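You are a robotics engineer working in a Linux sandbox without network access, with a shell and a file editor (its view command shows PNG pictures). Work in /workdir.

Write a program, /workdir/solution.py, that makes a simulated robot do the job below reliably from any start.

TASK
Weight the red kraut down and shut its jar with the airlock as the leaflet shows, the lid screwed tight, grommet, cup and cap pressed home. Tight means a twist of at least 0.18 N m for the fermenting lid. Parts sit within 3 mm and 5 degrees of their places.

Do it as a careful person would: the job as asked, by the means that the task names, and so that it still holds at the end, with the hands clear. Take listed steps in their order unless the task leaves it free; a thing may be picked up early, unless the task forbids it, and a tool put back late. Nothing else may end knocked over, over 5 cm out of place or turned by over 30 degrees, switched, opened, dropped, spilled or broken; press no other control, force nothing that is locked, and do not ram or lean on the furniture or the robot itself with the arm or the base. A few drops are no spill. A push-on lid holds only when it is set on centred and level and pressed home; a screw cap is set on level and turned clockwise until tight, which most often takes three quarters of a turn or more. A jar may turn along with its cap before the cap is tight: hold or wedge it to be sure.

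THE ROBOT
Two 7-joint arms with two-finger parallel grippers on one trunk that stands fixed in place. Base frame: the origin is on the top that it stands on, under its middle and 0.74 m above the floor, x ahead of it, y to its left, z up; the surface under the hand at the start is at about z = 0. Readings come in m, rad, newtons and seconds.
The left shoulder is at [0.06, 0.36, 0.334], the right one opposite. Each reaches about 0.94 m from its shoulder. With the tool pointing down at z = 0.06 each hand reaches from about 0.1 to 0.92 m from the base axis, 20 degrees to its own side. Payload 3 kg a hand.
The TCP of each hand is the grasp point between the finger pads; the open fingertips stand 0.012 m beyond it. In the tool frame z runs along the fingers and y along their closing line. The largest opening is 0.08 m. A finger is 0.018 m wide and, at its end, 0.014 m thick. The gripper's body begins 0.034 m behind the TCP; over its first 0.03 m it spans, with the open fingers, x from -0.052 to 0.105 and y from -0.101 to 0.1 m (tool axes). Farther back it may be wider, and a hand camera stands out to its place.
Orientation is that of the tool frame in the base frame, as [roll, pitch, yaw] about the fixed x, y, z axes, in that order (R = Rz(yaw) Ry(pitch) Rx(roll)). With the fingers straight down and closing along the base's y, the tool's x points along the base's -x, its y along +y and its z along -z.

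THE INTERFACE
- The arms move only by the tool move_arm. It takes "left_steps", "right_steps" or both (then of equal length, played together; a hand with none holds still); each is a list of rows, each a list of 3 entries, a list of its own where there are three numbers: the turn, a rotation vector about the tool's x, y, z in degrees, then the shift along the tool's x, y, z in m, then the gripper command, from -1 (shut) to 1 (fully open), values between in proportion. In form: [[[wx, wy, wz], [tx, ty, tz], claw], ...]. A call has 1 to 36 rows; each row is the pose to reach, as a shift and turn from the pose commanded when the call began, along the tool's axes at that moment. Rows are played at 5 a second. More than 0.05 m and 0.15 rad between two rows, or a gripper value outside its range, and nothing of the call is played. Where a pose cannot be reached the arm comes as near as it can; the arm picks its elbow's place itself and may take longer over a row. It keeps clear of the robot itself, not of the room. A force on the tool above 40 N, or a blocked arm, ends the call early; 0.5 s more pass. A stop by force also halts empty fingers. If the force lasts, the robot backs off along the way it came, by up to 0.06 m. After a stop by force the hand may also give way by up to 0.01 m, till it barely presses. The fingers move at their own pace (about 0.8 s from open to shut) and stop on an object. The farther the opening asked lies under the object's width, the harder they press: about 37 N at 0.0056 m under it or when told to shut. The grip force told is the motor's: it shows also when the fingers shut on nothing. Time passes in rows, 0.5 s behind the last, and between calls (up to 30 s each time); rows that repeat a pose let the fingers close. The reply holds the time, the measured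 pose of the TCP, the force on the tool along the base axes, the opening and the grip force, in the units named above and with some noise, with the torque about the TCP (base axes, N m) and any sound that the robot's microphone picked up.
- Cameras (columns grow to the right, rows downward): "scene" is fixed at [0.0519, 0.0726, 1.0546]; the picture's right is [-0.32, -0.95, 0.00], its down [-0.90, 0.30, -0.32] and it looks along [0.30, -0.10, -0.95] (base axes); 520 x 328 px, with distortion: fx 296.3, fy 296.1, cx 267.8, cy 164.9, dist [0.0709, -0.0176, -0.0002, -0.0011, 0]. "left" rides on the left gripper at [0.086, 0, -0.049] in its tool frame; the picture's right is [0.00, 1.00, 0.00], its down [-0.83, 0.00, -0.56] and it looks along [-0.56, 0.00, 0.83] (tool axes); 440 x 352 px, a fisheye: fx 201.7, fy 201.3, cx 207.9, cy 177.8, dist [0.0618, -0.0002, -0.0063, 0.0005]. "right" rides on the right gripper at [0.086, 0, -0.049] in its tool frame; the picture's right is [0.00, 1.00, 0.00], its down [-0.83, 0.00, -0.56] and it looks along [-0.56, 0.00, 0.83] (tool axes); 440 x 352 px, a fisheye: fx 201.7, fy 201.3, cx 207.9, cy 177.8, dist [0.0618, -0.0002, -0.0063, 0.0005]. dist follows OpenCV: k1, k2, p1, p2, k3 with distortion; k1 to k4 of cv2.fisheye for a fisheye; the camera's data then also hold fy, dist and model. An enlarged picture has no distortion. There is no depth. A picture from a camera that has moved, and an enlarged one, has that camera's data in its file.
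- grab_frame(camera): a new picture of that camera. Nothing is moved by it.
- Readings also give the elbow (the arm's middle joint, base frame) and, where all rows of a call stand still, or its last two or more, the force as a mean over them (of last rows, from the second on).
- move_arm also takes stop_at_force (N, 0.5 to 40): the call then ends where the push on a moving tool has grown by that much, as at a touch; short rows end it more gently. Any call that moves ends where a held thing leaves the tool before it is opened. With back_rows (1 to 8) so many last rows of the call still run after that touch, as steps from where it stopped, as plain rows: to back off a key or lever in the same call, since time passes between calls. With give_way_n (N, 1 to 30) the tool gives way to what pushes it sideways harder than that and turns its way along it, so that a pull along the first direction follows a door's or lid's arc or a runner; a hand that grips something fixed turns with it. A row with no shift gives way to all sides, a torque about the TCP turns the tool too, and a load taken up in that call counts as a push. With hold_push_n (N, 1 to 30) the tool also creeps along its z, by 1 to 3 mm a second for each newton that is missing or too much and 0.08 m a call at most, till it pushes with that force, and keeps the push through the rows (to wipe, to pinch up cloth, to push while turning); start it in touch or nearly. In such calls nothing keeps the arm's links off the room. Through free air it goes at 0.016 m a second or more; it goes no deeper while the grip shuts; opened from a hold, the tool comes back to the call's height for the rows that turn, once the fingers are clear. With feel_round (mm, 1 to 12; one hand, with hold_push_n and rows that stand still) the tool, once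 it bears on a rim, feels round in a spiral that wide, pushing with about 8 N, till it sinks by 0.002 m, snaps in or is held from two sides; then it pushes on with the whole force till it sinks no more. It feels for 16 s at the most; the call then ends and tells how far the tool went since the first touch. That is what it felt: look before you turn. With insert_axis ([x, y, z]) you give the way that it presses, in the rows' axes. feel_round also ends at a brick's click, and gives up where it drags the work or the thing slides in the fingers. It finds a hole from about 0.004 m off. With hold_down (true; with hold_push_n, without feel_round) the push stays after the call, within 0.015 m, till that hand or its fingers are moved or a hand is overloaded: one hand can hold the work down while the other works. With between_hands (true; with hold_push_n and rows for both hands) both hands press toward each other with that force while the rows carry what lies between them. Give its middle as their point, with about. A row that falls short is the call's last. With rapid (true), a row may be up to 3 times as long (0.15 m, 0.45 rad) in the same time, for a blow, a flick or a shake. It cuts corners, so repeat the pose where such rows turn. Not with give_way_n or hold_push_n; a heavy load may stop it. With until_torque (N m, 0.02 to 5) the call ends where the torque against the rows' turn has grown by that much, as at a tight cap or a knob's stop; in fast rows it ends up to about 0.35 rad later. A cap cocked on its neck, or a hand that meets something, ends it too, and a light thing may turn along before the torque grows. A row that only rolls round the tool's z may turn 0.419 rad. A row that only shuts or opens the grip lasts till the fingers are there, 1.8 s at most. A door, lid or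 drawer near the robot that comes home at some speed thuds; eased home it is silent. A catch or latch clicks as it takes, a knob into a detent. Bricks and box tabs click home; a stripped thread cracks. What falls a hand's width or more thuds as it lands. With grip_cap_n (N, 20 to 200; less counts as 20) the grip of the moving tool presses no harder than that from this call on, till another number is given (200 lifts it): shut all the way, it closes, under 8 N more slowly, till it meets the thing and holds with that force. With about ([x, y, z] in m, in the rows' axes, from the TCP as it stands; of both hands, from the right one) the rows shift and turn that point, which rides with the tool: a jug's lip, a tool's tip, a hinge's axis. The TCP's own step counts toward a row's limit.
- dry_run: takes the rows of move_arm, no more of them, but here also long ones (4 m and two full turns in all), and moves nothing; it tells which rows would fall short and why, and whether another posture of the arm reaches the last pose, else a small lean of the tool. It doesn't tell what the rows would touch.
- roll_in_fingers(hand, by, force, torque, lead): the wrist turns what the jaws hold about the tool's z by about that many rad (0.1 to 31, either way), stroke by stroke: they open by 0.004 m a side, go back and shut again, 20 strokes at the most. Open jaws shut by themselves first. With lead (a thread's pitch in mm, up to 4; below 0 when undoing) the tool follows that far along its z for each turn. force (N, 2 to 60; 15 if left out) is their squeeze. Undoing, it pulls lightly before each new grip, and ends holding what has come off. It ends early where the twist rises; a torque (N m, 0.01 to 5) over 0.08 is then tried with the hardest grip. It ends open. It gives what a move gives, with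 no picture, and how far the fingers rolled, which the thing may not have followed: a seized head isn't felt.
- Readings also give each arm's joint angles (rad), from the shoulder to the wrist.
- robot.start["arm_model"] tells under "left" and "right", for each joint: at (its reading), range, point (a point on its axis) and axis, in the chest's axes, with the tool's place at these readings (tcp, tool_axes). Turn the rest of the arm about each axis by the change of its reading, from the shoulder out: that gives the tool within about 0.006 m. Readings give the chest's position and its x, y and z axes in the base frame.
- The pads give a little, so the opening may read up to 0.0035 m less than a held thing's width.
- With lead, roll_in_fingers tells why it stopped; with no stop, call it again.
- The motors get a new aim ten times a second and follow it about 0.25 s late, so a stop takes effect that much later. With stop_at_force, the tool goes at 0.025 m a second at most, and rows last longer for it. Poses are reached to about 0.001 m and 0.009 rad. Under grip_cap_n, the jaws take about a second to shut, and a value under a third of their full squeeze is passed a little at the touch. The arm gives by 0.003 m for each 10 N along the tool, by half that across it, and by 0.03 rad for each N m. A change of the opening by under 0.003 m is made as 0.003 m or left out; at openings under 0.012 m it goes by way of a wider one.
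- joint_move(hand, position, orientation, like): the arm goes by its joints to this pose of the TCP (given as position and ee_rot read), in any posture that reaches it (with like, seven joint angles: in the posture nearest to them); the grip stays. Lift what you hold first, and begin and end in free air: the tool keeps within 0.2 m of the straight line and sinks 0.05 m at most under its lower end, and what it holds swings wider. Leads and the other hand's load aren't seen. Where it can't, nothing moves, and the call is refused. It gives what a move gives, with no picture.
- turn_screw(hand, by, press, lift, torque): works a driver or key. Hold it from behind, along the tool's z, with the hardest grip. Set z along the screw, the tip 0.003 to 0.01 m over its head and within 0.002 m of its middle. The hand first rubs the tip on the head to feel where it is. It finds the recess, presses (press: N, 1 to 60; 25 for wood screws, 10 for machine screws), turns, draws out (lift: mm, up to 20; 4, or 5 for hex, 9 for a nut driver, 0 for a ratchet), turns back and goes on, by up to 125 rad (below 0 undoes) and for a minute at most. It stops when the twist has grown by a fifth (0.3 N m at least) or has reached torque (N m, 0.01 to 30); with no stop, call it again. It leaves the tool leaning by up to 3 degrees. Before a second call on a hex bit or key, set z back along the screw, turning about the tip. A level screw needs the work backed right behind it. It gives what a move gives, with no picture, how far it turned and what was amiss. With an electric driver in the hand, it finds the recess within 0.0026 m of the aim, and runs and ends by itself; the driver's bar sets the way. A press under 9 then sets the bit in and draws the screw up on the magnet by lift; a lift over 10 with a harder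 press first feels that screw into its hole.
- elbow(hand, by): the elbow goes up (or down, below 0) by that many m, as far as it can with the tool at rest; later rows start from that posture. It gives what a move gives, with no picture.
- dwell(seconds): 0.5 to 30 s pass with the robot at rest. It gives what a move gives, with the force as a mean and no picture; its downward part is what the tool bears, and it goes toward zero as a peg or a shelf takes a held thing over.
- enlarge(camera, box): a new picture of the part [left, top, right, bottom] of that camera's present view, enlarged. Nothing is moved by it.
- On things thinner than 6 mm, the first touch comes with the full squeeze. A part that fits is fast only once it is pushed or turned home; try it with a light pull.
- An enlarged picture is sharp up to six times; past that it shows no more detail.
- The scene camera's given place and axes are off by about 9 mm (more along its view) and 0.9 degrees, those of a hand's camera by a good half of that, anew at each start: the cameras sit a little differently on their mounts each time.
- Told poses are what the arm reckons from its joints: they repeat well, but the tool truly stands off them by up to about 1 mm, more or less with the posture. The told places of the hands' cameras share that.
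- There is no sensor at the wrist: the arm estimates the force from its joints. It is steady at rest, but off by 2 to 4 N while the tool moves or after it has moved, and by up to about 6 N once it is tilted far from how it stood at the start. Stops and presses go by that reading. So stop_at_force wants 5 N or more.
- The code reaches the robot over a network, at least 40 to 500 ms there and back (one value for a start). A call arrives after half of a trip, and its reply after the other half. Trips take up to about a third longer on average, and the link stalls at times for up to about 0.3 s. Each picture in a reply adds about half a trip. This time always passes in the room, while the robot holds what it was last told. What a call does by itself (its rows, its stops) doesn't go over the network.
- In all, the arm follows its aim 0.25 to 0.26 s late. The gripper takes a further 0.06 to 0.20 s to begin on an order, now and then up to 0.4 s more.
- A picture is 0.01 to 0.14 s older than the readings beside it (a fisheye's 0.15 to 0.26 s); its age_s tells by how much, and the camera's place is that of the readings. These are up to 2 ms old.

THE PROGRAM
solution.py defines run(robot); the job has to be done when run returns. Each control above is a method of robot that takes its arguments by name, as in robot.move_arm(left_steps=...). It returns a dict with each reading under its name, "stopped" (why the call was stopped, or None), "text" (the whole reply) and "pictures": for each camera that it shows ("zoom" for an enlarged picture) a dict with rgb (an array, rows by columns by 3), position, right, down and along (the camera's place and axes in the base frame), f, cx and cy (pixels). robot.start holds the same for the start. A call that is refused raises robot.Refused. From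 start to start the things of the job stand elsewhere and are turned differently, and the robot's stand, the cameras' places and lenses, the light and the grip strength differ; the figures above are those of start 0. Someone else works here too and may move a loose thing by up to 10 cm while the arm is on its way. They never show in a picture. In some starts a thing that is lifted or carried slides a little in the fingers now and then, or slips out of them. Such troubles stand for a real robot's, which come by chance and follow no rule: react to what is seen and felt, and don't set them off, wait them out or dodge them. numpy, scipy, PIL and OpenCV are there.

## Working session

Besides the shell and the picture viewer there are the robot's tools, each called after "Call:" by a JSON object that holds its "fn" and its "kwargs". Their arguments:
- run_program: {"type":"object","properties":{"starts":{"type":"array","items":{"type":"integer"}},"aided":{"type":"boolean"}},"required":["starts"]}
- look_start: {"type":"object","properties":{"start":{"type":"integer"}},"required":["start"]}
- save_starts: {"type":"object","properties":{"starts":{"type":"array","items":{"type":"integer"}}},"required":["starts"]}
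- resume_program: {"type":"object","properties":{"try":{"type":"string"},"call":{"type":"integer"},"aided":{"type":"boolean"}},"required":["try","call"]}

Start 0 reads:
clock: 0.0
left_position: [0.6822, 0.1512, 0.3368]
left_ee_rot: [3.142, 0.0, 3.141]
left_force: [0.0, 0.0, 0.0]
left_torque: [0.0, 0.0, 0.0]
left_width: 0.08
left_gripper_force: 0.1
left_joint angles: [0.265, 0.332, 0.07, 1.611, -0.024, 1.199, 0.339]
left_elbow: [0.233, 0.307, 0.606]
right_position: [0.4757, -0.4343, 0.384]
right_ee_rot: [-3.141, 0.0, 3.142]
right_force: [0.0, 0.0, 0.0]
right_torque: [0.0, 0.0, 0.0]
right_width: 0.08
right_gripper_force: 0.0
right_joint angles: [-0.161, -0.419, -0.016, 2.368, -0.007, 1.192, -0.171]
right_elbow: [0.0071, -0.353, 0.6558]
chest position: [-0.0, 0.0, 0.3341]
chest axes: [[1.0, 0.0004, 0.0], [-0.0004, 1.0, 0.0], [0.0, 0.0, 1.0]]
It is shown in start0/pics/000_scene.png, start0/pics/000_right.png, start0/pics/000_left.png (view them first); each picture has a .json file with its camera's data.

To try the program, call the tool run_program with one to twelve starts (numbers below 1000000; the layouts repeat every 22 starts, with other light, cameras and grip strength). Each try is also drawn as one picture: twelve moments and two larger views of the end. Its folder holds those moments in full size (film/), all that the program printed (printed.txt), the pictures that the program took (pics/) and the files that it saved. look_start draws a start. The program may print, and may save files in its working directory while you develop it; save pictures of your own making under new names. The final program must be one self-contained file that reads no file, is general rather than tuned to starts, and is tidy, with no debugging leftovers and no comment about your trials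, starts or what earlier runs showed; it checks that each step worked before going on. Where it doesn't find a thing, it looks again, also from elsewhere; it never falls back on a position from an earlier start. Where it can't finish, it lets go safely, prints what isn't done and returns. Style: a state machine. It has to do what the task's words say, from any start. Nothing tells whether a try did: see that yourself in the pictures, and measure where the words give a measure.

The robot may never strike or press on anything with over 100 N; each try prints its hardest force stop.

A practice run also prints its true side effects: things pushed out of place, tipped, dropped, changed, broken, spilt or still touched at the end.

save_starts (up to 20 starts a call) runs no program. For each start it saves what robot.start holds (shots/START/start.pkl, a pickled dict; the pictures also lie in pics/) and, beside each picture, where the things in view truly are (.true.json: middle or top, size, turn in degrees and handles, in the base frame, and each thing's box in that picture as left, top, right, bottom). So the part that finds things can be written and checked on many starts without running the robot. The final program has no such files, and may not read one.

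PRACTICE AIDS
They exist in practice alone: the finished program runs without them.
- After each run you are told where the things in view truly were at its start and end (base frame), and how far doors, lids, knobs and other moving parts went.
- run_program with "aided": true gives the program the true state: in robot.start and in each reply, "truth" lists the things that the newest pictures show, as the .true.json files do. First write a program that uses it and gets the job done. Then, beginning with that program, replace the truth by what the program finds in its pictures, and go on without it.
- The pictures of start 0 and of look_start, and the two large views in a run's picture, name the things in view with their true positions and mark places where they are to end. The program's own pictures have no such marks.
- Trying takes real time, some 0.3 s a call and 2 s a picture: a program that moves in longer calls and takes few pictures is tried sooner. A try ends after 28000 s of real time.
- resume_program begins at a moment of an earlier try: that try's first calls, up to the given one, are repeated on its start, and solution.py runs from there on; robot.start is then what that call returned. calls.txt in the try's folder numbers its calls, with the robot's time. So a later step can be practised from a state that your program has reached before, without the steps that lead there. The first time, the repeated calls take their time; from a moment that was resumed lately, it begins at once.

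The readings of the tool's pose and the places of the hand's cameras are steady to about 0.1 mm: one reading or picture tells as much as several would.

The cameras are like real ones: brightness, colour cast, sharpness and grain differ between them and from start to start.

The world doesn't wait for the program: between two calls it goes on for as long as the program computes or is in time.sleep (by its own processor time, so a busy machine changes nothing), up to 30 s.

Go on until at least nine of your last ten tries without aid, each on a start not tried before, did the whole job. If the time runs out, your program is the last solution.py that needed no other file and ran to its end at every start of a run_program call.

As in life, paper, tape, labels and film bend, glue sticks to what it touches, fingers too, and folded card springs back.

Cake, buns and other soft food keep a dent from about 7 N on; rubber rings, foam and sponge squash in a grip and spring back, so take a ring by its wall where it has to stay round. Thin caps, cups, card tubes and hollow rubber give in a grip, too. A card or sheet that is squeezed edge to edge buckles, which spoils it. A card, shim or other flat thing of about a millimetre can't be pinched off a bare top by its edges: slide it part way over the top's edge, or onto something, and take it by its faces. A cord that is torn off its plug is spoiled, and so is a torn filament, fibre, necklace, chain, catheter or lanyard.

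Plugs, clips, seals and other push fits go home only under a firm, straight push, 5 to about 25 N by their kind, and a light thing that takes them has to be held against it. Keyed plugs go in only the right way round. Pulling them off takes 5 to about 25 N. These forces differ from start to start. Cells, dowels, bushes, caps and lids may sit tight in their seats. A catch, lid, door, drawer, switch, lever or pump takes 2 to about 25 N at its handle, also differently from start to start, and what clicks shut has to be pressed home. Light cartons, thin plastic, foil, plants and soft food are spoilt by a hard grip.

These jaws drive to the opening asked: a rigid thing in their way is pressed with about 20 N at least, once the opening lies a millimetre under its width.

```bash
cd /workdir; ls -laR . | head -50; cat start0/pics/*.json; nproc; free -g; python3 -c "import cv2, scipy, numpy; print(cv2.__version__, scipy.__version__, numpy.__version__)"; pip list 2>/dev/null
```

```text
.:
total 16
drwxr-xr-x  4 agent agent 4096 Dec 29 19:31 .
drwxr-xr-x 22 root  root  4096 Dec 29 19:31 ..
drwxr-xr-x  2 agent agent 4096 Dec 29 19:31 pics
drwxr-xr-x  3 agent agent 4096 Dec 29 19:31 start0

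./pics:
total 8
drwxr-xr-x 2 agent agent 4096 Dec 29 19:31 .
drwxr-xr-x 4 agent agent 4096 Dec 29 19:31 ..

./start0:
total 12
drwxr-xr-x 3 agent agent 4096 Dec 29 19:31 .
drwxr-xr-x 4 agent agent 4096 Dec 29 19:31 ..
drwxr-xr-x 2 agent agent 4096 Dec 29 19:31 pics

./start0/pics:
total 700
drwxr-xr-x 2 agent agent   4096 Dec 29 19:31 .
drwxr-xr-x 3 agent agent   4096 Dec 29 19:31 ..
-rw-r--r-- 1 agent agent    270 Jan  1  1970 000_left.json
-rw-r--r-- 1 agent agent 193956 Jan  1  1970 000_left.png
-rw-r--r-- 1 agent agent    272 Jan  1  1970 000_right.json
-rw-r--r-- 1 agent agent 227835 Jan  1  1970 000_right.png
-rw-r--r-- 1 agent agent    277 Jan  1  1970 000_scene.json
-rw-r--r-- 1 agent agent 268390 Jan  1  1970 000_scene.png
{"position": [0.5971, 0.151, 0.3855], "right": [0.0007, 1.0, 0.0005], "down": [0.8263, -0.0007, 0.5634], "along": [0.5634, 0.0001, -0.8263], "f": 201.7, "cx": 207.9, "cy": 177.8, "fy": 201.3, "dist": [0.0618, -0.0002, -0.0063, 0.0005], "model": "fisheye", "age_s": 0.24}{"position": [0.3904, -0.4333, 0.4329], "right": [0.0006, 1.0, -0.0], "down": [0.8265, -0.0005, 0.5629], "along": [0.5629, -0.0003, -0.8265], "f": 201.7, "cx": 207.9, "cy": 177.8, "fy": 201.3, "dist": [0.0618, -0.0002, -0.0063, 0.0005], "model": "fisheye", "age_s": 0.182}{"position": [0.0519, 0.0726, 1.0546], "right": [-0.3194, -0.9476, 0.0], "down": [-0.8993, 0.3031, -0.3153], "along": [0.2988, -0.1007, -0.949], "f": 296.3, "cx": 267.8, "cy": 164.9, "fy": 296.1, "dist": [0.0709, -0.0176, -0.0002, -0.0011, 0], "model": "radial", "age_s": 0.03}2
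               total        used        free      shared  buff/cache   available
Mem:               3           0           3           0           0           3
Swap:              0           0           0
4.12.0 1.16.1 2.3.5
```

View /workdir/start0/pics/000_scene.png

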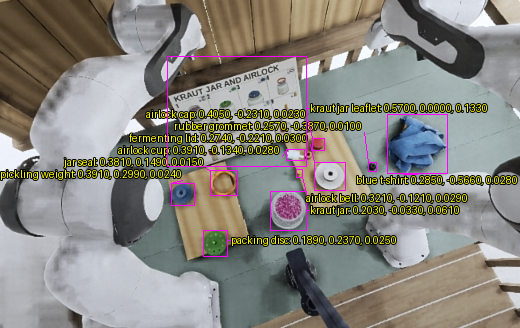

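View /workdir/start0/pics/000_left.png

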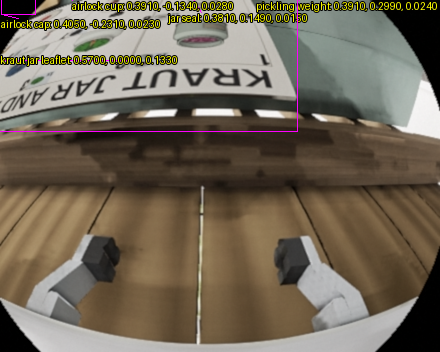

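View /workdir/start0/pics/000_right.png

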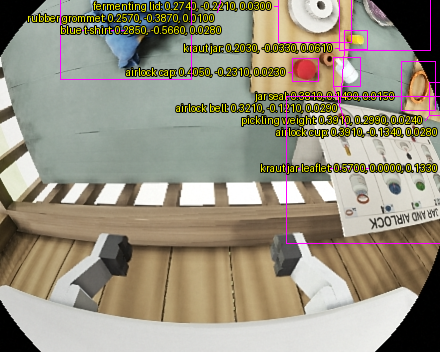

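Call:
{"fn": "save_starts", "kwargs": {"starts": [0,1,2,3,4,5,6,7,8,9,10,11,12,13,14,15,16,17,18,19]}}

```text
shots/0: start.pkl, pics/000_scene.true.json, pics/000_right.true.json, pics/000_left.true.json
shots/1: start.pkl, pics/000_scene.true.json, pics/000_right.true.json, pics/000_left.true.json
shots/2: start.pkl, pics/000_scene.true.json, pics/000_right.true.json, pics/000_left.true.json
shots/3: start.pkl, pics/000_scene.true.json, pics/000_right.true.json, pics/000_left.true.json
shots/4: start.pkl, pics/000_scene.true.json, pics/000_right.true.json, pics/000_left.true.json
shots/5: start.pkl, pics/000_scene.true.json, pics/000_right.true.json, pics/000_left.true.json
shots/6: start.pkl, pics/000_scene.true.json, pics/000_right.true.json, pics/000_left.true.json
shots/7: start.pkl, pics/000_scene.true.json, pics/000_right.true.json, pics/000_left.true.json
shots/8: start.pkl, pics/000_scene.true.json, pics/000_right.true.json, pics/000_left.true.json
shots/9: start.pkl, pics/000_scene.true.json, pics/000_right.true.json, pics/000_left.true.json
shots/10: start.pkl, pics/000_scene.true.json, pics/000_right.true.json, pics/000_left.true.json
shots/11: start.pkl, pics/000_scene.true.json, pics/000_right.true.json, pics/000_left.true.json
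shots/12: start.pkl, pics/000_scene.true.json, pics/000_right.true.json, pics/000_left.true.json
shots/13: start.pkl, pics/000_scene.true.json, pics/000_right.true.json, pics/000_left.true.json
shots/14: start.pkl, pics/000_scene.true.json, pics/000_right.true.json, pics/000_left.true.json
shots/15: start.pkl, pics/000_scene.true.json, pics/000_right.true.json, pics/000_left.true.json
shots/16: start.pkl, pics/000_scene.true.json, pics/000_right.true.json, pics/000_left.true.json
shots/17: start.pkl, pics/000_scene.true.json, pics/000_right.true.json, pics/000_left.true.json
shots/18: start.pkl, pics/000_scene.true.json, pics/000_right.true.json, pics/000_left.true.json
shots/19: start.pkl, pics/000_scene.true.json, pics/000_right.true.json, pics/000_left.true.json
```

```bash
cd /workdir; ls shots shots/0 shots/0/pics; cat shots/0/pics/*scene*.true.json
```

```text
shots:
0
1
10
11
12
13
14
15
16
17
18
19
2
3
4
5
6
7
8
9

shots/0:
pics
start.pkl

shots/0/pics:
000_left.json
000_left.png
000_left.true.json
000_right.json
000_right.png
000_right.true.json
000_scene.json
000_scene.png
000_scene.true.json
{"time_s": 0.0, "things": [{"name": "kraut jar", "centre": [0.203, -0.033, 0.061], "size": [0.119, 0.119, 0.122], "yaw": 104.0, "tilt": 0, "foot_top_z": [0.0, 0.122], "box": [270, 191, 306, 230]}, {"name": "packing disc", "centre": [0.189, 0.237, 0.025], "size": [0.082, 0.082, 0.03], "yaw": -22.0, "tilt": 0, "foot_top_z": [0.01, 0.04], "box": [203, 230, 227, 256]}, {"name": "pickling weight", "centre": [0.391, 0.299, 0.024], "size": [0.077, 0.077, 0.028], "yaw": 140.0, "tilt": 0, "foot_top_z": [0.01, 0.038], "box": [171, 183, 194, 205]}, {"name": "jar seal", "centre": [0.381, 0.149, 0.015], "size": [0.094, 0.094, 0.01], "yaw": 173.0, "tilt": 0, "foot_top_z": [0.01, 0.021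], "box": [210, 170, 237, 195]}, {"name": "airlock bell", "centre": [0.321, -0.121, 0.029], "size": [0.019, 0.019, 0.038], "yaw": 38.0, "tilt": 0, "foot_top_z": [0.01, 0.048], "box": [296, 169, 302, 177]}, {"name": "fermenting lid", "centre": [0.274, -0.221, 0.03], "size": [0.104, 0.104, 0.04], "yaw": 113.0, "tilt": 0, "foot_top_z": [0.01, 0.05], "box": [314, 162, 345, 190]}, {"name": "rubber grommet", "centre": [0.257, -0.387, 0.01], "size": [0.028, 0.028, 0.02], "yaw": 78.0, "tilt": 180, "foot_top_z": [0.0, 0.02], "box": [368, 162, 376, 171]}, {"name": "airlock cup", "centre": [0.391, -0.134, 0.028], "size": [0.035, 0.035, 0.066], "yaw": -114.0, "tilt": 90, "foot_top_z": [0.01, 0.045], "box": [286, 149, 304, 160]}, {"name": "airlock cap", "centre": [0.405, -0.231, 0.023], "size": [0.042, 0.042, 0.025], "yaw": 75.0, "tilt": 0, "foot_top_z": [0.01, 0.035], "box": [312, 138, 324, 150]}, {"name": "kraut jar leaflet", "centre": [0.57, 0.0, 0.133], "size": [0.42, 0.193, 0.265], "yaw": -90.0, "tilt": 0, "foot_top_z": [0.0, 0.265], "box": [167, 56, 306, 166]}, {"name": "blue t-shirt", "centre": [0.285, -0.566, 0.028], "corners": [[0.194, -0.488, 0.013], [0.27, -0.677, 0.011], [0.402, -0.614, 0.007], [0.29, -0.466, 0.038]], "top_z": 0.073, "own_corners": [[0.222, -0.548, 0.002], [0.251, -0.635, 0.002], [0.281, -0.662, 0.001], [0.241, -0.484, 0.001]], "lies_open": 0.2, "neck": [0.385, -0.587, 0.002], "box": [387, 114, 447, 173]}]}
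```

```bash
cd /workdir; cat > /tmp/a.py <<'E'
import json,pickle
for s in range(20):
    t=json.load(open(f'shots/{s}/pics/000_scene.true.json'))
    print('---',s)
    for th in t['things']:
        print('  ',th['name'],th['centre'],th.get('size'),th.get('yaw'),th.get('tilt'),th.get('foot_top_z'), [k for k in th if k not in ('name','centre','size','yaw','tilt','foot_top_z','box')])
d=pickle.load(open('shots/0/start.pkl','rb'))
for k,v in d.items():
    if k!='pictures': print(k,v)
for k,v in d['pictures'].items(): print(k,{a:(b if a!='rgb' else b.shape) for a,b in v.items()})
E
python3 /tmp/a.py
```

```text
--- 0
   kraut jar [0.203, -0.033, 0.061] [0.119, 0.119, 0.122] 104.0 0 [0.0, 0.122] []
   packing disc [0.189, 0.237, 0.025] [0.082, 0.082, 0.03] -22.0 0 [0.01, 0.04] []
   pickling weight [0.391, 0.299, 0.024] [0.077, 0.077, 0.028] 140.0 0 [0.01, 0.038] []
   jar seal [0.381, 0.149, 0.015] [0.094, 0.094, 0.01] 173.0 0 [0.01, 0.021] []
   airlock bell [0.321, -0.121, 0.029] [0.019, 0.019, 0.038] 38.0 0 [0.01, 0.048] []
   fermenting lid [0.274, -0.221, 0.03] [0.104, 0.104, 0.04] 113.0 0 [0.01, 0.05] []
   rubber grommet [0.257, -0.387, 0.01] [0.028, 0.028, 0.02] 78.0 180 [0.0, 0.02] []
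   airlock cup [0.391, -0.134, 0.028] [0.035, 0.035, 0.066] -114.0 90 [0.01, 0.045] []
   airlock cap [0.405, -0.231, 0.023] [0.042, 0.042, 0.025] 75.0 0 [0.01, 0.035] []
   kraut jar leaflet [0.57, 0.0, 0.133] [0.42, 0.193, 0.265] -90.0 0 [0.0, 0.265] []
   blue t-shirt [0.285, -0.566, 0.028] None None None None ['corners', 'top_z', 'own_corners', 'lies_open', 'neck']
--- 1
   kraut jar [0.272, -0.041, 0.061] [0.119, 0.119, 0.122] 98.0 0 [0.0, 0.122] []
   packing disc [0.177, 0.197, 0.025] [0.082, 0.082, 0.03] 3.0 0 [0.01, 0.04] []
   pickling weight [0.278, 0.356, 0.021] [0.077, 0.077, 0.028] 136.0 11 [-0.003, 0.045] []
   jar seal [0.376, 0.135, 0.015] [0.094, 0.094, 0.01] 152.0 0 [0.01, 0.021] []
   airlock bell [0.283, -0.312, 0.029] [0.019, 0.019, 0.038] 122.0 0 [0.01, 0.048] []
   fermenting lid [0.235, -0.216, 0.03] [0.104, 0.104, 0.04] -89.0 0 [0.01, 0.05] []
   rubber grommet [0.328, -0.31, 0.02] [0.028, 0.028, 0.02] -25.0 0 [0.01, 0.03] []
   airlock cup [0.434, -0.257, 0.028] [0.035, 0.035, 0.066] -57.0 90 [0.01, 0.045] []
   airlock cap [0.427, -0.324, 0.023] [0.042, 0.042, 0.025] 166.0 0 [0.01, 0.035] []
   kraut jar leaflet [0.582, 0.037, 0.133] [0.42, 0.193, 0.265] -87.0 0 [0.0, 0.265] []
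   kraut jar parts board [0.311, -0.245, 0.015] [0.22, 0.3, 0.03] -89.0 0 [0.0, 0.03] []
   blue t-shirt [0.285, -0.566, 0.028] None None None None ['corners', 'top_z', 'own_corners', 'lies_open', 'neck']
--- 2
   kraut jar [0.204, -0.007, 0.061] [0.119, 0.119, 0.122] 174.0 0 [0.0, 0.122] []
   packing disc [0.218, 0.322, 0.025] [0.082, 0.082, 0.03] 67.0 0 [0.01, 0.04] []
   pickling weight [0.347, 0.315, 0.024] [0.077, 0.077, 0.028] 78.0 0 [0.01, 0.038] []
   jar seal [0.309, 0.186, 0.015] [0.094, 0.094, 0.01] 65.0 0 [0.01, 0.021] []
   airlock bell [0.311, -0.355, 0.019] [0.019, 0.019, 0.038] 94.0 0 [0.0, 0.038] []
   fermenting lid [0.24, -0.2, 0.03] [0.104, 0.104, 0.04] -90.0 0 [0.01, 0.05] []
   rubber grommet [0.432, -0.11, 0.01] [0.028, 0.028, 0.02] 85.0 0 [0.0, 0.02] []
   airlock cup [0.334, -0.3, 0.028] [0.035, 0.035, 0.066] 104.0 90 [0.01, 0.045] []
   airlock cap [0.369, -0.141, 0.023] [0.042, 0.042, 0.025] -9.0 0 [0.01, 0.035] []
   kraut jar leaflet [0.59, 0.001, 0.133] [0.42, 0.193, 0.265] -90.0 0 [0.0, 0.265] []
   kraut jar parts board [0.301, 0.228, 0.005] [0.22, 0.3, 0.01] -93.0 0 [0.0, 0.01] []
   kraut jar parts board [0.315, -0.23, 0.015] [0.22, 0.3, 0.03] -90.0 0 [0.0, 0.03] []
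--- 3
   kraut jar [0.346, -0.004, 0.061] [0.119, 0.119, 0.122] 89.0 0 [0.0, 0.122] []
   packing disc [0.154, 0.239, 0.023] [0.082, 0.082, 0.03] -102.0 12 [-0.002, 0.047] []
   pickling weight [0.291, 0.327, 0.024] [0.077, 0.077, 0.028] 159.0 0 [0.01, 0.038] []
   jar seal [0.349, 0.195, 0.015] [0.094, 0.094, 0.01] -156.0 0 [0.01, 0.021] []
   airlock bell [0.376, -0.231, 0.029] [0.019, 0.019, 0.038] -143.0 0 [0.01, 0.048] []
   fermenting lid [0.271, -0.177, 0.03] [0.104, 0.104, 0.04] -155.0 0 [0.01, 0.05] []
   rubber grommet [0.336, -0.291, 0.02] [0.028, 0.028, 0.02] 158.0 0 [0.01, 0.03] []
   airlock cup [0.359, -0.352, 0.024] [0.035, 0.035, 0.066] -90.0 108 [-0.003, 0.051] []
   airlock cap [0.467, -0.334, 0.019] [0.042, 0.042, 0.025] 145.0 19 [0.0, 0.037] []
   kraut jar leaflet [0.587, -0.022, 0.133] [0.42, 0.193, 0.265] -89.0 0 [0.0, 0.265] []
   blue t-shirt [0.285, -0.566, 0.028] None None None None ['corners', 'top_z', 'own_corners', 'lies_open', 'neck']
   kraut jar parts board [0.315, 0.23, 0.005] [0.22, 0.3, 0.01] -90.0 0 [0.0, 0.01] []
   kraut jar parts board [0.315, -0.23, 0.015] [0.22, 0.3, 0.03] -90.0 0 [0.0, 0.03] []
--- 4
   kraut jar [0.269, -0.009, 0.061] [0.119, 0.119, 0.122] -91.0 0 [0.0, 0.122] []
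   packing disc [0.152, 0.237, 0.022] [0.082, 0.082, 0.03] 100.0 11 [-0.002, 0.046] []
   pickling weight [0.284, 0.318, 0.024] [0.077, 0.077, 0.028] -6.0 0 [0.01, 0.038] []
   jar seal [0.397, 0.141, 0.015] [0.094, 0.094, 0.01] 113.0 0 [0.01, 0.021] []
   airlock bell [0.32, -0.165, 0.029] [0.019, 0.019, 0.038] -31.0 0 [0.01, 0.048] []
   fermenting lid [0.236, -0.204, 0.03] [0.104, 0.104, 0.04] -89.0 0 [0.01, 0.05] []
   rubber grommet [0.423, -0.201, 0.02] [0.028, 0.028, 0.02] 150.0 0 [0.01, 0.03] []
   airlock cup [0.409, -0.262, 0.028] [0.035, 0.035, 0.066] 135.0 90 [0.01, 0.045] []
   airlock cap [0.343, -0.31, 0.023] [0.042, 0.042, 0.025] -86.0 0 [0.01, 0.035] []
   kraut jar leaflet [0.577, 0.064, 0.133] [0.42, 0.193, 0.265] -92.0 0 [0.0, 0.265] []
   kraut jar parts board [0.315, 0.23, 0.005] [0.22, 0.3, 0.01] -90.0 0 [0.0, 0.01] []
--- 5
   kraut jar [0.219, 0.024, 0.061] [0.119, 0.119, 0.122] 87.0 0 [0.0, 0.122] []
   packing disc [0.169, 0.258, 0.025] [0.082, 0.082, 0.03] -117.0 0 [0.01, 0.04] []
   pickling weight [0.293, 0.338, 0.024] [0.077, 0.077, 0.028] -106.0 0 [0.01, 0.038] []
   jar seal [0.314, 0.201, 0.015] [0.094, 0.094, 0.01] -80.0 0 [0.01, 0.021] []
   airlock bell [0.425, -0.098, 0.01] [0.019, 0.019, 0.038] -8.0 90 [-0.003, 0.022] []
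   fermenting lid [0.265, -0.196, 0.03] [0.104, 0.104, 0.04] 38.0 0 [0.01, 0.05] []
   rubber grommet [0.478, -0.251, 0.01] [0.028, 0.028, 0.02] -113.0 0 [0.0, 0.02] []
   airlock cup [0.282, -0.328, 0.028] [0.035, 0.035, 0.066] 12.0 90 [0.01, 0.045] []
   airlock cap [0.434, -0.324, 0.023] [0.042, 0.042, 0.025] 76.0 0 [0.01, 0.035] []
   kraut jar leaflet [0.58, 0.009, 0.133] [0.42, 0.193, 0.265] -93.0 0 [0.0, 0.265] []
   kraut jar parts board [0.315, -0.23, 0.015] [0.22, 0.3, 0.03] -90.0 0 [0.0, 0.03] []
   kraut jar parts board [0.286, 0.274, 0.005] [0.22, 0.3, 0.01] -88.0 0 [0.0, 0.01] []
--- 6
   kraut jar [0.202, -0.067, 0.061] [0.119, 0.119, 0.122] 83.0 0 [0.0, 0.122] []
   packing disc [0.328, 0.098, 0.025] [0.082, 0.082, 0.03] 67.0 0 [0.01, 0.04] []
   pickling weight [0.199, 0.193, 0.024] [0.077, 0.077, 0.028] -76.0 0 [0.01, 0.038] []
   jar seal [0.399, 0.247, 0.015] [0.094, 0.094, 0.01] 179.0 0 [0.01, 0.021] []
   airlock bell [0.3, -0.462, 0.009] [0.019, 0.019, 0.038] -179.0 90 [-0.002, 0.021] []
   fermenting lid [0.24, -0.3, 0.03] [0.104, 0.104, 0.04] -90.0 0 [0.01, 0.05] []
   rubber grommet [0.432, -0.252, 0.02] [0.028, 0.028, 0.02] 28.0 0 [0.01, 0.03] []
   airlock cup [0.356, -0.31, 0.028] [0.035, 0.035, 0.066] -154.0 90 [0.01, 0.045] []
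   airlock cap [0.337, -0.258, 0.023] [0.042, 0.042, 0.025] 1.0 0 [0.01, 0.035] []
   kraut jar leaflet [0.587, -0.077, 0.133] [0.42, 0.193, 0.265] -88.0 0 [0.0, 0.265] []
   kraut jar parts board [0.315, -0.33, 0.015] [0.22, 0.3, 0.03] -90.0 0 [0.0, 0.03] []
   blue t-shirt [0.285, -0.666, 0.028] None None None None ['corners', 'top_z', 'own_corners', 'lies_open', 'neck']
   kraut jar parts board [0.294, 0.174, 0.005] [0.22, 0.3, 0.01] -95.0 0 [0.0, 0.01] []
--- 7
   kraut jar [0.312, 0.011, 0.061] [0.119, 0.119, 0.122] 165.0 0 [0.0, 0.122] []
   packing disc [0.191, 0.287, 0.025] [0.082, 0.082, 0.03] 105.0 0 [0.01, 0.04] []
   pickling weight [0.155, 0.182, 0.022] [0.077, 0.077, 0.028] -93.0 13 [0.0, 0.045] []
   jar seal [0.339, 0.224, 0.015] [0.094, 0.094, 0.01] 116.0 0 [0.01, 0.021] []
   airlock bell [0.447, -0.154, 0.029] [0.019, 0.019, 0.038] 75.0 0 [0.01, 0.048] []
   fermenting lid [0.24, -0.2, 0.03] [0.104, 0.104, 0.04] -90.0 0 [0.01, 0.05] []
   rubber grommet [0.344, -0.322, 0.02] [0.028, 0.028, 0.02] -167.0 0 [0.01, 0.03] []
   airlock cup [0.359, -0.21, 0.028] [0.035, 0.035, 0.066] -47.0 90 [0.01, 0.045] []
   airlock cap [0.457, -0.264, 0.023] [0.042, 0.042, 0.025] -52.0 0 [0.01, 0.035] []
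   kraut jar leaflet [0.57, 0.0, 0.133] [0.42, 0.193, 0.265] -90.0 0 [0.0, 0.265] []
   kraut jar parts board [0.315, 0.23, 0.005] [0.22, 0.3, 0.01] -90.0 0 [0.0, 0.01] []
--- 8
   kraut jar [0.207, -0.015, 0.061] [0.119, 0.119, 0.122] -155.0 0 [0.0, 0.122] []
   packing disc [0.166, 0.241, 0.025] [0.082, 0.082, 0.03] -66.0 0 [0.01, 0.04] []
   pickling weight [0.327, 0.345, 0.022] [0.077, 0.077, 0.028] -170.0 13 [-0.002, 0.047] []
   jar seal [0.352, 0.154, 0.015] [0.094, 0.094, 0.01] -37.0 0 [0.01, 0.021] []
   airlock bell [0.322, -0.175, 0.029] [0.019, 0.019, 0.038] 170.0 0 [0.01, 0.048] []
   fermenting lid [0.24, -0.2, 0.03] [0.104, 0.104, 0.04] -90.0 0 [0.01, 0.05] []
   rubber grommet [0.324, -0.26, 0.02] [0.028, 0.028, 0.02] -19.0 0 [0.01, 0.03] []
   airlock cup [0.387, -0.24, 0.028] [0.035, 0.035, 0.066] -67.0 90 [0.01, 0.045] []
   airlock cap [0.439, -0.319, 0.023] [0.042, 0.042, 0.025] 94.0 0 [0.01, 0.035] []
   kraut jar leaflet [0.586, 0.017, 0.133] [0.42, 0.193, 0.265] -90.0 0 [0.0, 0.265] []
   kraut jar parts board [0.305, 0.228, 0.005] [0.22, 0.3, 0.01] -92.0 0 [0.0, 0.01] []
   kraut jar parts board [0.315, -0.23, 0.015] [0.22, 0.3, 0.03] -90.0 0 [0.0, 0.03] []
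--- 9
   kraut jar [0.307, 0.003, 0.061] [0.119, 0.119, 0.122] -76.0 0 [0.0, 0.122] []
   packing disc [0.159, 0.237, 0.025] [0.082, 0.082, 0.03] -82.0 0 [0.01, 0.04] []
   pickling weight [0.281, 0.353, 0.024] [0.077, 0.077, 0.028] -66.0 0 [0.01, 0.038] []
   jar seal [0.359, 0.192, 0.015] [0.094, 0.094, 0.01] 177.0 0 [0.01, 0.021] []
   airlock bell [0.35, -0.307, 0.029] [0.019, 0.019, 0.038] -72.0 0 [0.01, 0.048] []
   fermenting lid [0.246, -0.175, 0.03] [0.104, 0.104, 0.04] -178.0 0 [0.01, 0.05] []
   rubber grommet [0.26, -0.344, 0.02] [0.028, 0.028, 0.02] 163.0 0 [0.01, 0.03] []
   airlock cup [0.367, -0.065, 0.018] [0.035, 0.035, 0.066] -111.0 90 [-0.006, 0.041] []
   airlock cap [0.407, -0.27, 0.023] [0.042, 0.042, 0.025] 84.0 0 [0.01, 0.035] []
   kraut jar leaflet [0.591, 0.02, 0.133] [0.42, 0.193, 0.265] -90.0 0 [0.0, 0.265] []
   kraut jar parts board [0.309, -0.238, 0.015] [0.22, 0.3, 0.03] -89.0 0 [0.0, 0.03] []
--- 10
   kraut jar [0.346, 0.018, 0.061] [0.119, 0.119, 0.122] -3.0 0 [0.0, 0.122] []
   packing disc [0.268, 0.175, 0.025] [0.082, 0.082, 0.03] 12.0 0 [0.01, 0.04] []
   pickling weight [0.268, 0.338, 0.024] [0.077, 0.077, 0.028] 159.0 0 [0.01, 0.038] []
   jar seal [0.386, 0.226, 0.015] [0.094, 0.094, 0.01] 14.0 0 [0.01, 0.021] []
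   airlock bell [0.432, -0.202, 0.029] [0.019, 0.019, 0.038] -15.0 0 [0.01, 0.048] []
   fermenting lid [0.257, -0.137, 0.03] [0.104, 0.104, 0.04] 79.0 0 [0.01, 0.05] []
   rubber grommet [0.322, -0.353, 0.01] [0.028, 0.028, 0.02] 144.0 0 [0.0, 0.02] []
   airlock cup [0.258, -0.298, 0.028] [0.035, 0.035, 0.066] -56.0 90 [0.01, 0.045] []
   airlock cap [0.346, -0.261, 0.023] [0.042, 0.042, 0.025] -23.0 0 [0.01, 0.035] []
   kraut jar leaflet [0.588, 0.03, 0.133] [0.42, 0.193, 0.265] -91.0 0 [0.0, 0.265] []
   kraut jar parts board [0.315, -0.23, 0.015] [0.22, 0.3, 0.03] -90.0 0 [0.0, 0.03] []
   blue t-shirt [0.285, -0.566, 0.028] None None None None ['corners', 'top_z', 'own_corners', 'lies_open', 'neck']
--- 11
   kraut jar [0.282, 0.018, 0.061] [0.119, 0.119, 0.122] -77.0 0 [0.0, 0.122] []
   pickling weight [0.269, 0.216, 0.024] [0.077, 0.077, 0.028] -113.0 0 [0.01, 0.038] []
   jar seal [0.403, 0.301, 0.015] [0.094, 0.094, 0.01] -116.0 0 [0.01, 0.021] []
   airlock bell [0.381, -0.302, 0.029] [0.019, 0.019, 0.038] 114.0 0 [0.01, 0.048] []
   fermenting lid [0.276, -0.141, 0.03] [0.104, 0.104, 0.04] 159.0 0 [0.01, 0.05] []
   rubber grommet [0.356, -0.248, 0.02] [0.028, 0.028, 0.02] 104.0 0 [0.01, 0.03] []
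   airlock cup [0.419, -0.168, 0.028] [0.035, 0.035, 0.066] 43.0 90 [0.01, 0.045] []
   airlock cap [0.411, -0.106, 0.018] [0.042, 0.042, 0.025] -77.0 18 [-0.001, 0.038] []
   kraut jar leaflet [0.589, 0.011, 0.133] [0.42, 0.193, 0.265] -89.0 0 [0.0, 0.265] []
   kraut jar parts board [0.315, -0.23, 0.015] [0.22, 0.3, 0.03] -90.0 0 [0.0, 0.03] []
   blue t-shirt [0.285, -0.566, 0.028] None None None None ['corners', 'top_z', 'own_corners', 'lies_open', 'neck']
--- 12
   kraut jar [0.275, 0.05, 0.061] [0.119, 0.119, 0.122] -90.0 0 [0.0, 0.122] []
   packing disc [0.216, 0.181, 0.025] [0.082, 0.082, 0.03] -116.0 0 [0.01, 0.04] []
   pickling weight [0.344, 0.352, 0.024] [0.077, 0.077, 0.028] -159.0 0 [0.01, 0.038] []
   jar seal [0.395, 0.24, 0.015] [0.094, 0.094, 0.01] -90.0 0 [0.01, 0.021] []
   airlock bell [0.417, -0.217, 0.029] [0.019, 0.019, 0.038] -114.0 0 [0.01, 0.048] []
   fermenting lid [0.24, -0.15, 0.03] [0.104, 0.104, 0.04] -90.0 0 [0.01, 0.05] []
   rubber grommet [0.353, -0.243, 0.02] [0.028, 0.028, 0.02] -30.0 0 [0.01, 0.03] []
   airlock cup [0.363, -0.188, 0.028] [0.035, 0.035, 0.066] -79.0 90 [0.01, 0.045] []
   airlock cap [0.379, -0.075, 0.023] [0.042, 0.042, 0.025] 91.0 0 [0.01, 0.035] []
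   kraut jar leaflet [0.584, 0.06, 0.133] [0.42, 0.193, 0.265] -89.0 0 [0.0, 0.265] []
   kraut jar parts board [0.315, -0.18, 0.015] [0.22, 0.3, 0.03] -90.0 0 [0.0, 0.03] []
   kraut jar parts board [0.315, 0.28, 0.005] [0.22, 0.3, 0.01] -90.0 0 [0.0, 0.01] []
--- 13
   kraut jar [0.346, -0.001, 0.061] [0.119, 0.119, 0.122] -68.0 0 [0.0, 0.122] []
   pickling weight [0.343, 0.322, 0.024] [0.077, 0.077, 0.028] -128.0 0 [0.01, 0.038] []
   jar seal [0.395, 0.19, 0.015] [0.094, 0.094, 0.01] -90.0 0 [0.01, 0.021] []
   airlock bell [0.377, -0.131, 0.029] [0.019, 0.019, 0.038] -108.0 0 [0.01, 0.048] []
   fermenting lid [0.265, -0.192, 0.03] [0.104, 0.104, 0.04] 9.0 0 [0.01, 0.05] []
   rubber grommet [0.275, -0.296, 0.02] [0.028, 0.028, 0.02] -177.0 0 [0.01, 0.03] []
   airlock cup [0.433, -0.135, 0.028] [0.035, 0.035, 0.066] 146.0 90 [0.01, 0.045] []
   airlock cap [0.422, -0.244, 0.023] [0.042, 0.042, 0.025] -86.0 0 [0.01, 0.035] []
   kraut jar leaflet [0.579, 0.052, 0.133] [0.42, 0.193, 0.265] -89.0 0 [0.0, 0.265] []
   kraut jar parts board [0.315, -0.23, 0.015] [0.22, 0.3, 0.03] -90.0 0 [0.0, 0.03] []
   kraut jar parts board [0.315, 0.23, 0.005] [0.22, 0.3, 0.01] -90.0 0 [0.0, 0.01] []
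--- 14
   kraut jar [0.257, -0.108, 0.061] [0.119, 0.119, 0.122] -90.0 0 [0.0, 0.122] []
   packing disc [0.362, 0.226, 0.025] [0.082, 0.082, 0.03] -27.0 0 [0.01, 0.04] []
   pickling weight [0.214, 0.227, 0.024] [0.077, 0.077, 0.028] -71.0 0 [0.01, 0.038] []
   jar seal [0.352, 0.036, 0.015] [0.094, 0.094, 0.01] 2.0 0 [0.01, 0.021] []
   airlock bell [0.416, -0.237, 0.029] [0.019, 0.019, 0.038] 93.0 0 [0.01, 0.048] []
   fermenting lid [0.288, -0.241, 0.03] [0.104, 0.104, 0.04] 89.0 0 [0.01, 0.05] []
   rubber grommet [0.285, -0.408, 0.02] [0.028, 0.028, 0.02] -123.0 0 [0.01, 0.03] []
   airlock cup [0.569, -0.413, 0.017] [0.035, 0.035, 0.066] -177.0 90 [-0.007, 0.041] []
   airlock cap [0.361, -0.346, 0.023] [0.042, 0.042, 0.025] -146.0 0 [0.01, 0.035] []
   kraut jar leaflet [0.582, -0.16, 0.133] [0.42, 0.193, 0.265] -88.0 0 [0.0, 0.265] []
   kraut jar parts board [0.315, -0.33, 0.015] [0.22, 0.3, 0.03] -90.0 0 [0.0, 0.03] []
   kraut jar parts board [0.315, 0.13, 0.005] [0.22, 0.3, 0.01] -90.0 0 [0.0, 0.01] []
   blue t-shirt [0.285, -0.666, 0.028] None None None None ['corners', 'top_z', 'own_corners', 'lies_open', 'neck']
--- 15
   kraut jar [0.289, -0.025, 0.061] [0.119, 0.119, 0.122] -99.0 0 [0.0, 0.122] []
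   packing disc [0.173, 0.256, 0.025] [0.082, 0.082, 0.03] 166.0 0 [0.01, 0.04] []
   pickling weight [0.383, 0.208, 0.024] [0.077, 0.077, 0.028] -69.0 0 [0.01, 0.038] []
   jar seal [0.381, 0.343, 0.015] [0.094, 0.094, 0.01] 102.0 0 [0.01, 0.021] []
   airlock bell [0.387, -0.131, 0.029] [0.019, 0.019, 0.038] -93.0 0 [0.01, 0.048] []
   fermenting lid [0.256, -0.313, 0.03] [0.104, 0.104, 0.04] -18.0 0 [0.01, 0.05] []
   rubber grommet [0.438, -0.174, 0.02] [0.028, 0.028, 0.02] 124.0 0 [0.01, 0.03] []
   airlock cup [0.324, -0.155, 0.028] [0.035, 0.035, 0.066] 138.0 90 [0.01, 0.045] []
   airlock cap [0.386, -0.339, 0.023] [0.042, 0.042, 0.025] -141.0 0 [0.01, 0.035] []
   kraut jar leaflet [0.583, -0.046, 0.133] [0.42, 0.193, 0.265] -92.0 0 [0.0, 0.265] []
   kraut jar parts board [0.314, -0.233, 0.015] [0.22, 0.3, 0.03] -90.0 0 [0.0, 0.03] []
   blue t-shirt [0.285, -0.566, 0.028] None None None None ['corners', 'top_z', 'own_corners', 'lies_open', 'neck']
--- 16
   kraut jar [0.342, -0.111, 0.061] [0.119, 0.119, 0.122] -15.0 0 [0.0, 0.122] []
   packing disc [0.163, 0.124, 0.025] [0.082, 0.082, 0.03] -23.0 0 [0.01, 0.04] []
   pickling weight [0.321, 0.238, 0.024] [0.077, 0.077, 0.028] -53.0 0 [0.01, 0.038] []
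   jar seal [0.365, 0.08, 0.015] [0.094, 0.094, 0.01] -66.0 0 [0.01, 0.021] []
   airlock bell [0.446, -0.431, 0.029] [0.019, 0.019, 0.038] -176.0 0 [0.01, 0.048] []
   fermenting lid [0.24, -0.3, 0.03] [0.104, 0.104, 0.04] -90.0 0 [0.01, 0.05] []
   rubber grommet [0.262, -0.434, 0.02] [0.028, 0.028, 0.02] -68.0 0 [0.01, 0.03] []
   airlock cup [0.364, -0.245, 0.028] [0.035, 0.035, 0.066] -170.0 90 [0.01, 0.045] []
   airlock cap [0.345, -0.418, 0.023] [0.042, 0.042, 0.025] -96.0 0 [0.01, 0.035] []
   kraut jar leaflet [0.577, -0.052, 0.133] [0.42, 0.193, 0.265] -90.0 0 [0.0, 0.265] []
   blue t-shirt [0.285, -0.666, 0.028] None None None None ['corners', 'top_z', 'own_corners', 'lies_open', 'neck']
   kraut jar parts board [0.315, -0.33, 0.015] [0.22, 0.3, 0.03] -90.0 0 [0.0, 0.03] []
--- 17
   kraut jar [0.234, -0.01, 0.061] [0.119, 0.119, 0.122] 124.0 0 [0.0, 0.122] []
   packing disc [0.215, 0.145, 0.025] [0.082, 0.082, 0.03] -19.0 0 [0.01, 0.04] []
   pickling weight [0.317, 0.328, 0.024] [0.077, 0.077, 0.028] 35.0 0 [0.01, 0.038] []
   jar seal [0.346, 0.152, 0.015] [0.094, 0.094, 0.01] -97.0 0 [0.01, 0.021] []
   airlock bell [0.441, -0.189, 0.029] [0.019, 0.019, 0.038] 80.0 0 [0.01, 0.048] []
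   fermenting lid [0.24, -0.2, 0.03] [0.104, 0.104, 0.04] -90.0 0 [0.01, 0.05] []
   rubber grommet [0.269, -0.381, 0.01] [0.028, 0.028, 0.02] 73.0 180 [0.0, 0.02] []
   airlock cup [0.402, -0.161, 0.028] [0.035, 0.035, 0.066] -77.0 90 [0.01, 0.045] []
   airlock cap [0.455, -0.312, 0.023] [0.042, 0.042, 0.025] -13.0 0 [0.01, 0.035] []
   kraut jar leaflet [0.583, -0.016, 0.133] [0.42, 0.193, 0.265] -91.0 0 [0.0, 0.265] []
   kraut jar parts board [0.315, -0.23, 0.015] [0.22, 0.3, 0.03] -90.0 0 [0.0, 0.03] []
   blue t-shirt [0.285, -0.566, 0.028] None None None None ['corners', 'top_z', 'own_corners', 'lies_open', 'neck']
   kraut jar parts board [0.309, 0.235, 0.005] [0.22, 0.3, 0.01] -90.0 0 [0.0, 0.01] []
--- 18
   kraut jar [0.279, 0.009, 0.061] [0.119, 0.119, 0.122] -114.0 0 [0.0, 0.122] []
   packing disc [0.243, 0.167, 0.025] [0.082, 0.082, 0.03] -153.0 0 [0.01, 0.04] []
   pickling weight [0.334, 0.309, 0.024] [0.077, 0.077, 0.028] -58.0 0 [0.01, 0.038] []
   jar seal [0.38, 0.194, 0.015] [0.094, 0.094, 0.01] -86.0 0 [0.01, 0.021] []
   airlock bell [0.405, -0.231, 0.029] [0.019, 0.019, 0.038] 176.0 0 [0.01, 0.048] []
   fermenting lid [0.253, -0.194, 0.03] [0.104, 0.104, 0.04] 156.0 0 [0.01, 0.05] []
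   rubber grommet [0.263, -0.298, 0.02] [0.028, 0.028, 0.02] -169.0 0 [0.01, 0.03] []
   airlock cup [0.38, -0.148, 0.028] [0.035, 0.035, 0.066] -171.0 90 [0.01, 0.045] []
   airlock cap [0.447, -0.299, 0.023] [0.042, 0.042, 0.025] -49.0 0 [0.01, 0.035] []
   kraut jar leaflet [0.579, 0.055, 0.133] [0.42, 0.193, 0.265] -89.0 0 [0.0, 0.265] []
   kraut jar parts board [0.298, 0.228, 0.005] [0.22, 0.3, 0.01] -86.0 0 [0.0, 0.01] []
--- 19
   kraut jar [0.257, 0.022, 0.061] [0.119, 0.119, 0.122] 147.0 0 [0.0, 0.122] []
   packing disc [0.173, 0.223, 0.025] [0.082, 0.082, 0.03] -176.0 0 [0.01, 0.04] []
   pickling weight [0.286, 0.249, 0.024] [0.077, 0.077, 0.028] -102.0 0 [0.01, 0.038] []
   jar seal [0.393, 0.318, 0.015] [0.094, 0.094, 0.01] 177.0 0 [0.01, 0.021] []
   airlock bell [0.37, -0.306, 0.029] [0.019, 0.019, 0.038] -109.0 0 [0.01, 0.048] []
   fermenting lid [0.284, -0.151, 0.03] [0.104, 0.104, 0.04] 128.0 0 [0.01, 0.05] []
   rubber grommet [0.403, -0.137, 0.02] [0.028, 0.028, 0.02] 83.0 0 [0.01, 0.03] []
   airlock cup [0.478, -0.333, 0.024] [0.035, 0.035, 0.066] 32.0 107 [-0.006, 0.054] []
   airlock cap [0.449, -0.262, 0.023] [0.042, 0.042, 0.025] 57.0 0 [0.01, 0.035] []
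   kraut jar leaflet [0.57, 0.0, 0.133] [0.42, 0.193, 0.265] -90.0 0 [0.0, 0.265] []
   kraut jar parts board [0.294, 0.238, 0.005] [0.22, 0.3, 0.01] -90.0 0 [0.0, 0.01] []
   kraut jar parts board [0.315, -0.23, 0.015] [0.22, 0.3, 0.03] -90.0 0 [0.0, 0.03] []
   blue t-shirt [0.285, -0.566, 0.028] None None None None ['corners', 'top_z', 'own_corners', 'lies_open', 'neck']
stopped None
text clock: 0.0
left_position: [0.6822, 0.1512, 0.3368]
left_ee_rot: [3.142, 0.0, 3.141]
left_force: [0.0, 0.0, 0.0]
left_torque: [0.0, 0.0, 0.0]
left_width: 0.08
left_gripper_force: 0.1
left_joint angles: [0.265, 0.332, 0.07, 1.611, -0.024, 1.199, 0.339]
left_elbow: [0.233, 0.307, 0.606]
right_position: [0.4757, -0.4343, 0.384]
right_ee_rot: [-3.141, 0.0, 3.142]
right_force: [0.0, 0.0, 0.0]
right_torque: [0.0, 0.0, 0.0]
right_width: 0.08
right_gripper_force: 0.0
right_joint angles: [-0.161, -0.419, -0.016, 2.368, -0.007, 1.192, -0.171]
right_elbow: [0.0071, -0.353, 0.6558]
chest position: [-0.0, 0.0, 0.3341]
chest axes: [[1.0, 0.0004, 0.0], [-0.0004, 1.0, 0.0], [0.0, 0.0, 1.0]]
clock 0.0
left_position [0.6822, 0.1512, 0.3368]
left_ee_rot [3.142, 0.0, 3.141]
left_force [0.0, 0.0, 0.0]
left_torque [0.0, 0.0, 0.0]
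left_width 0.08
left_gripper_force 0.1
left_joint angles [0.265, 0.332, 0.07, 1.611, -0.024, 1.199, 0.339]
left_elbow [0.233, 0.307, 0.606]
right_position [0.4757, -0.4343, 0.384]
right_ee_rot [-3.141, 0.0, 3.142]
right_force [0.0, 0.0, 0.0]
right_torque [0.0, 0.0, 0.0]
right_width 0.08
right_gripper_force 0.0
right_joint angles [-0.161, -0.419, -0.016, 2.368, -0.007, 1.192, -0.171]
right_elbow [0.0071, -0.353, 0.6558]
chest position [-0.0, 0.0, 0.3341]
chest axes [[1.0, 0.0004, 0.0], [-0.0004, 1.0, 0.0], [0.0, 0.0, 1.0]]
arm_model {'left': {'at': [0.26459, 0.33144, 0.06929, 1.61146, -0.02478, 1.19904, 0.33894], 'range': [[-2.86234, 2.86234], [-1.72788, 1.72788], [-2.86234, 2.86234], [0.10472, 3.03687], [-2.86234, 2.86234], [-0.57596, 3.12414], [-3.64774, 2.07694]], 'point': [[0.06, 0.36, 0.0], [0.06, 0.36, 0.0], [0.1592, 0.3331, 0.2988], [0.2329, 0.3072, 0.2721], [0.5992, 0.1802, 0.2096], [0.5992, 0.1802, 0.2096], [0.6823, 0.1509, 0.1027]], 'axis': [[0.0, 0.0, -1.0], [0.2615, 0.9652, 0.0], [-0.3141, 0.0851, -0.9456], [0.3241, 0.9457, -0.0225], [-0.8788, 0.3099, 0.3628], [0.3327, 0.943, 0.0005], [-0.0006, -0.0003, 1.0]], 'slides': [False, False, False, False, False, False, False], 'tcp': [0.6823, 0.151, 0.0027], 'tool_axes': [[-1.0, 0.0001, -0.0006], [0.0001, 1.0, 0.0003], [0.0006, 0.0003, -1.0]]}, 'right': {'at': [-0.16005, -0.41923, -0.01536, 2.36859, -0.00681, 1.19189, -0.17104], 'range': [[-2.86234, 2.86234], [-1.72788, 1.72788], [-2.86234, 2.86234], [0.10472, 3.03687], [-2.86234, 2.86234], [-0.57596, 3.12414], [-3.64774, 2.07694]], 'point': [[0.06, -0.36, 0.0], [0.06, -0.36, 0.0], [-0.067, -0.3395, 0.2887], [0.0072, -0.3528, 0.3222], [0.3887, -0.4194, 0.257], [0.3887, -0.4194, 0.257], [0.4754, -0.4345, 0.15]], 'axis': [[0.0, 0.0, 1.0], [0.1593, 0.9872, 0.0], [-0.4019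, 0.0649, 0.9134], [0.1732, 0.9849, 0.0063], [0.9155, -0.1586, -0.3696], [0.1707, 0.9853, 0.0], [0.0002, -0.0001, -1.0]], 'slides': [False, False, False, False, False, False, False], 'tcp': [0.4755, -0.4345, 0.05], 'tool_axes': [[-1.0, 0.0005, -0.0002], [0.0005, 1.0, -0.0001], [0.0002, -0.0001, -1.0]]}}
scene {'position': array([0.0519, 0.0726, 1.0546]), 'right': array([-0.3194, -0.9476,  0.    ]), 'down': array([-0.8993,  0.3031, -0.3153]), 'along': array([ 0.2988, -0.1007, -0.949 ]), 'f': 296.3, 'cx': 267.8, 'cy': 164.9, 'fy': 296.1, 'dist': array([ 0.0709, -0.0176, -0.0002, -0.0011,  0.    ]), 'model': 'radial', 'age_s': 0.03, 'rgb': (328, 520, 3)}
right {'position': array([ 0.3904, -0.4333,  0.4329]), 'right': array([ 6.e-04,  1.e+00, -0.e+00]), 'down': array([ 8.265e-01, -5.000e-04,  5.629e-01]), 'along': array([ 5.629e-01, -3.000e-04, -8.265e-01]), 'f': 201.7, 'cx': 207.9, 'cy': 177.8, 'fy': 201.3, 'dist': array([ 0.0618, -0.0002, -0.0063,  0.0005]), 'model': 'fisheye', 'age_s': 0.182, 'rgb': (352, 440, 3)}
left {'position': array([0.5971, 0.151 , 0.3855]), 'right': array([7.e-04, 1.e+00, 5.e-04]), 'down': array([ 8.263e-01, -7.000e-04,  5.634e-01]), 'along': array([ 5.634e-01,  1.000e-04, -8.263e-01]), 'f': 201.7, 'cx': 207.9, 'cy': 177.8, 'fy': 201.3, 'dist': array([ 0.0618, -0.0002, -0.0063,  0.0005]), 'model': 'fisheye', 'age_s': 0.24, 'rgb': (352, 440, 3)}
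```

```bash
cd /workdir; mkdir -p v; cat > /tmp/b.py <<'E'
import cv2,numpy as np
for g in range(5):
    ims=[cv2.resize(cv2.imread(f'shots/{s}/pics/000_scene.png'),None,fx=1.7,fy=1.7,interpolation=cv2.INTER_CUBIC) for s in range(4*g,4*g+4)]
    cv2.imwrite(f'v/sc{g}.png',np.vstack([np.hstack(ims[:2]),np.hstack(ims[2:])]))
E
python3 /tmp/b.py
```

```text
(no output)
```

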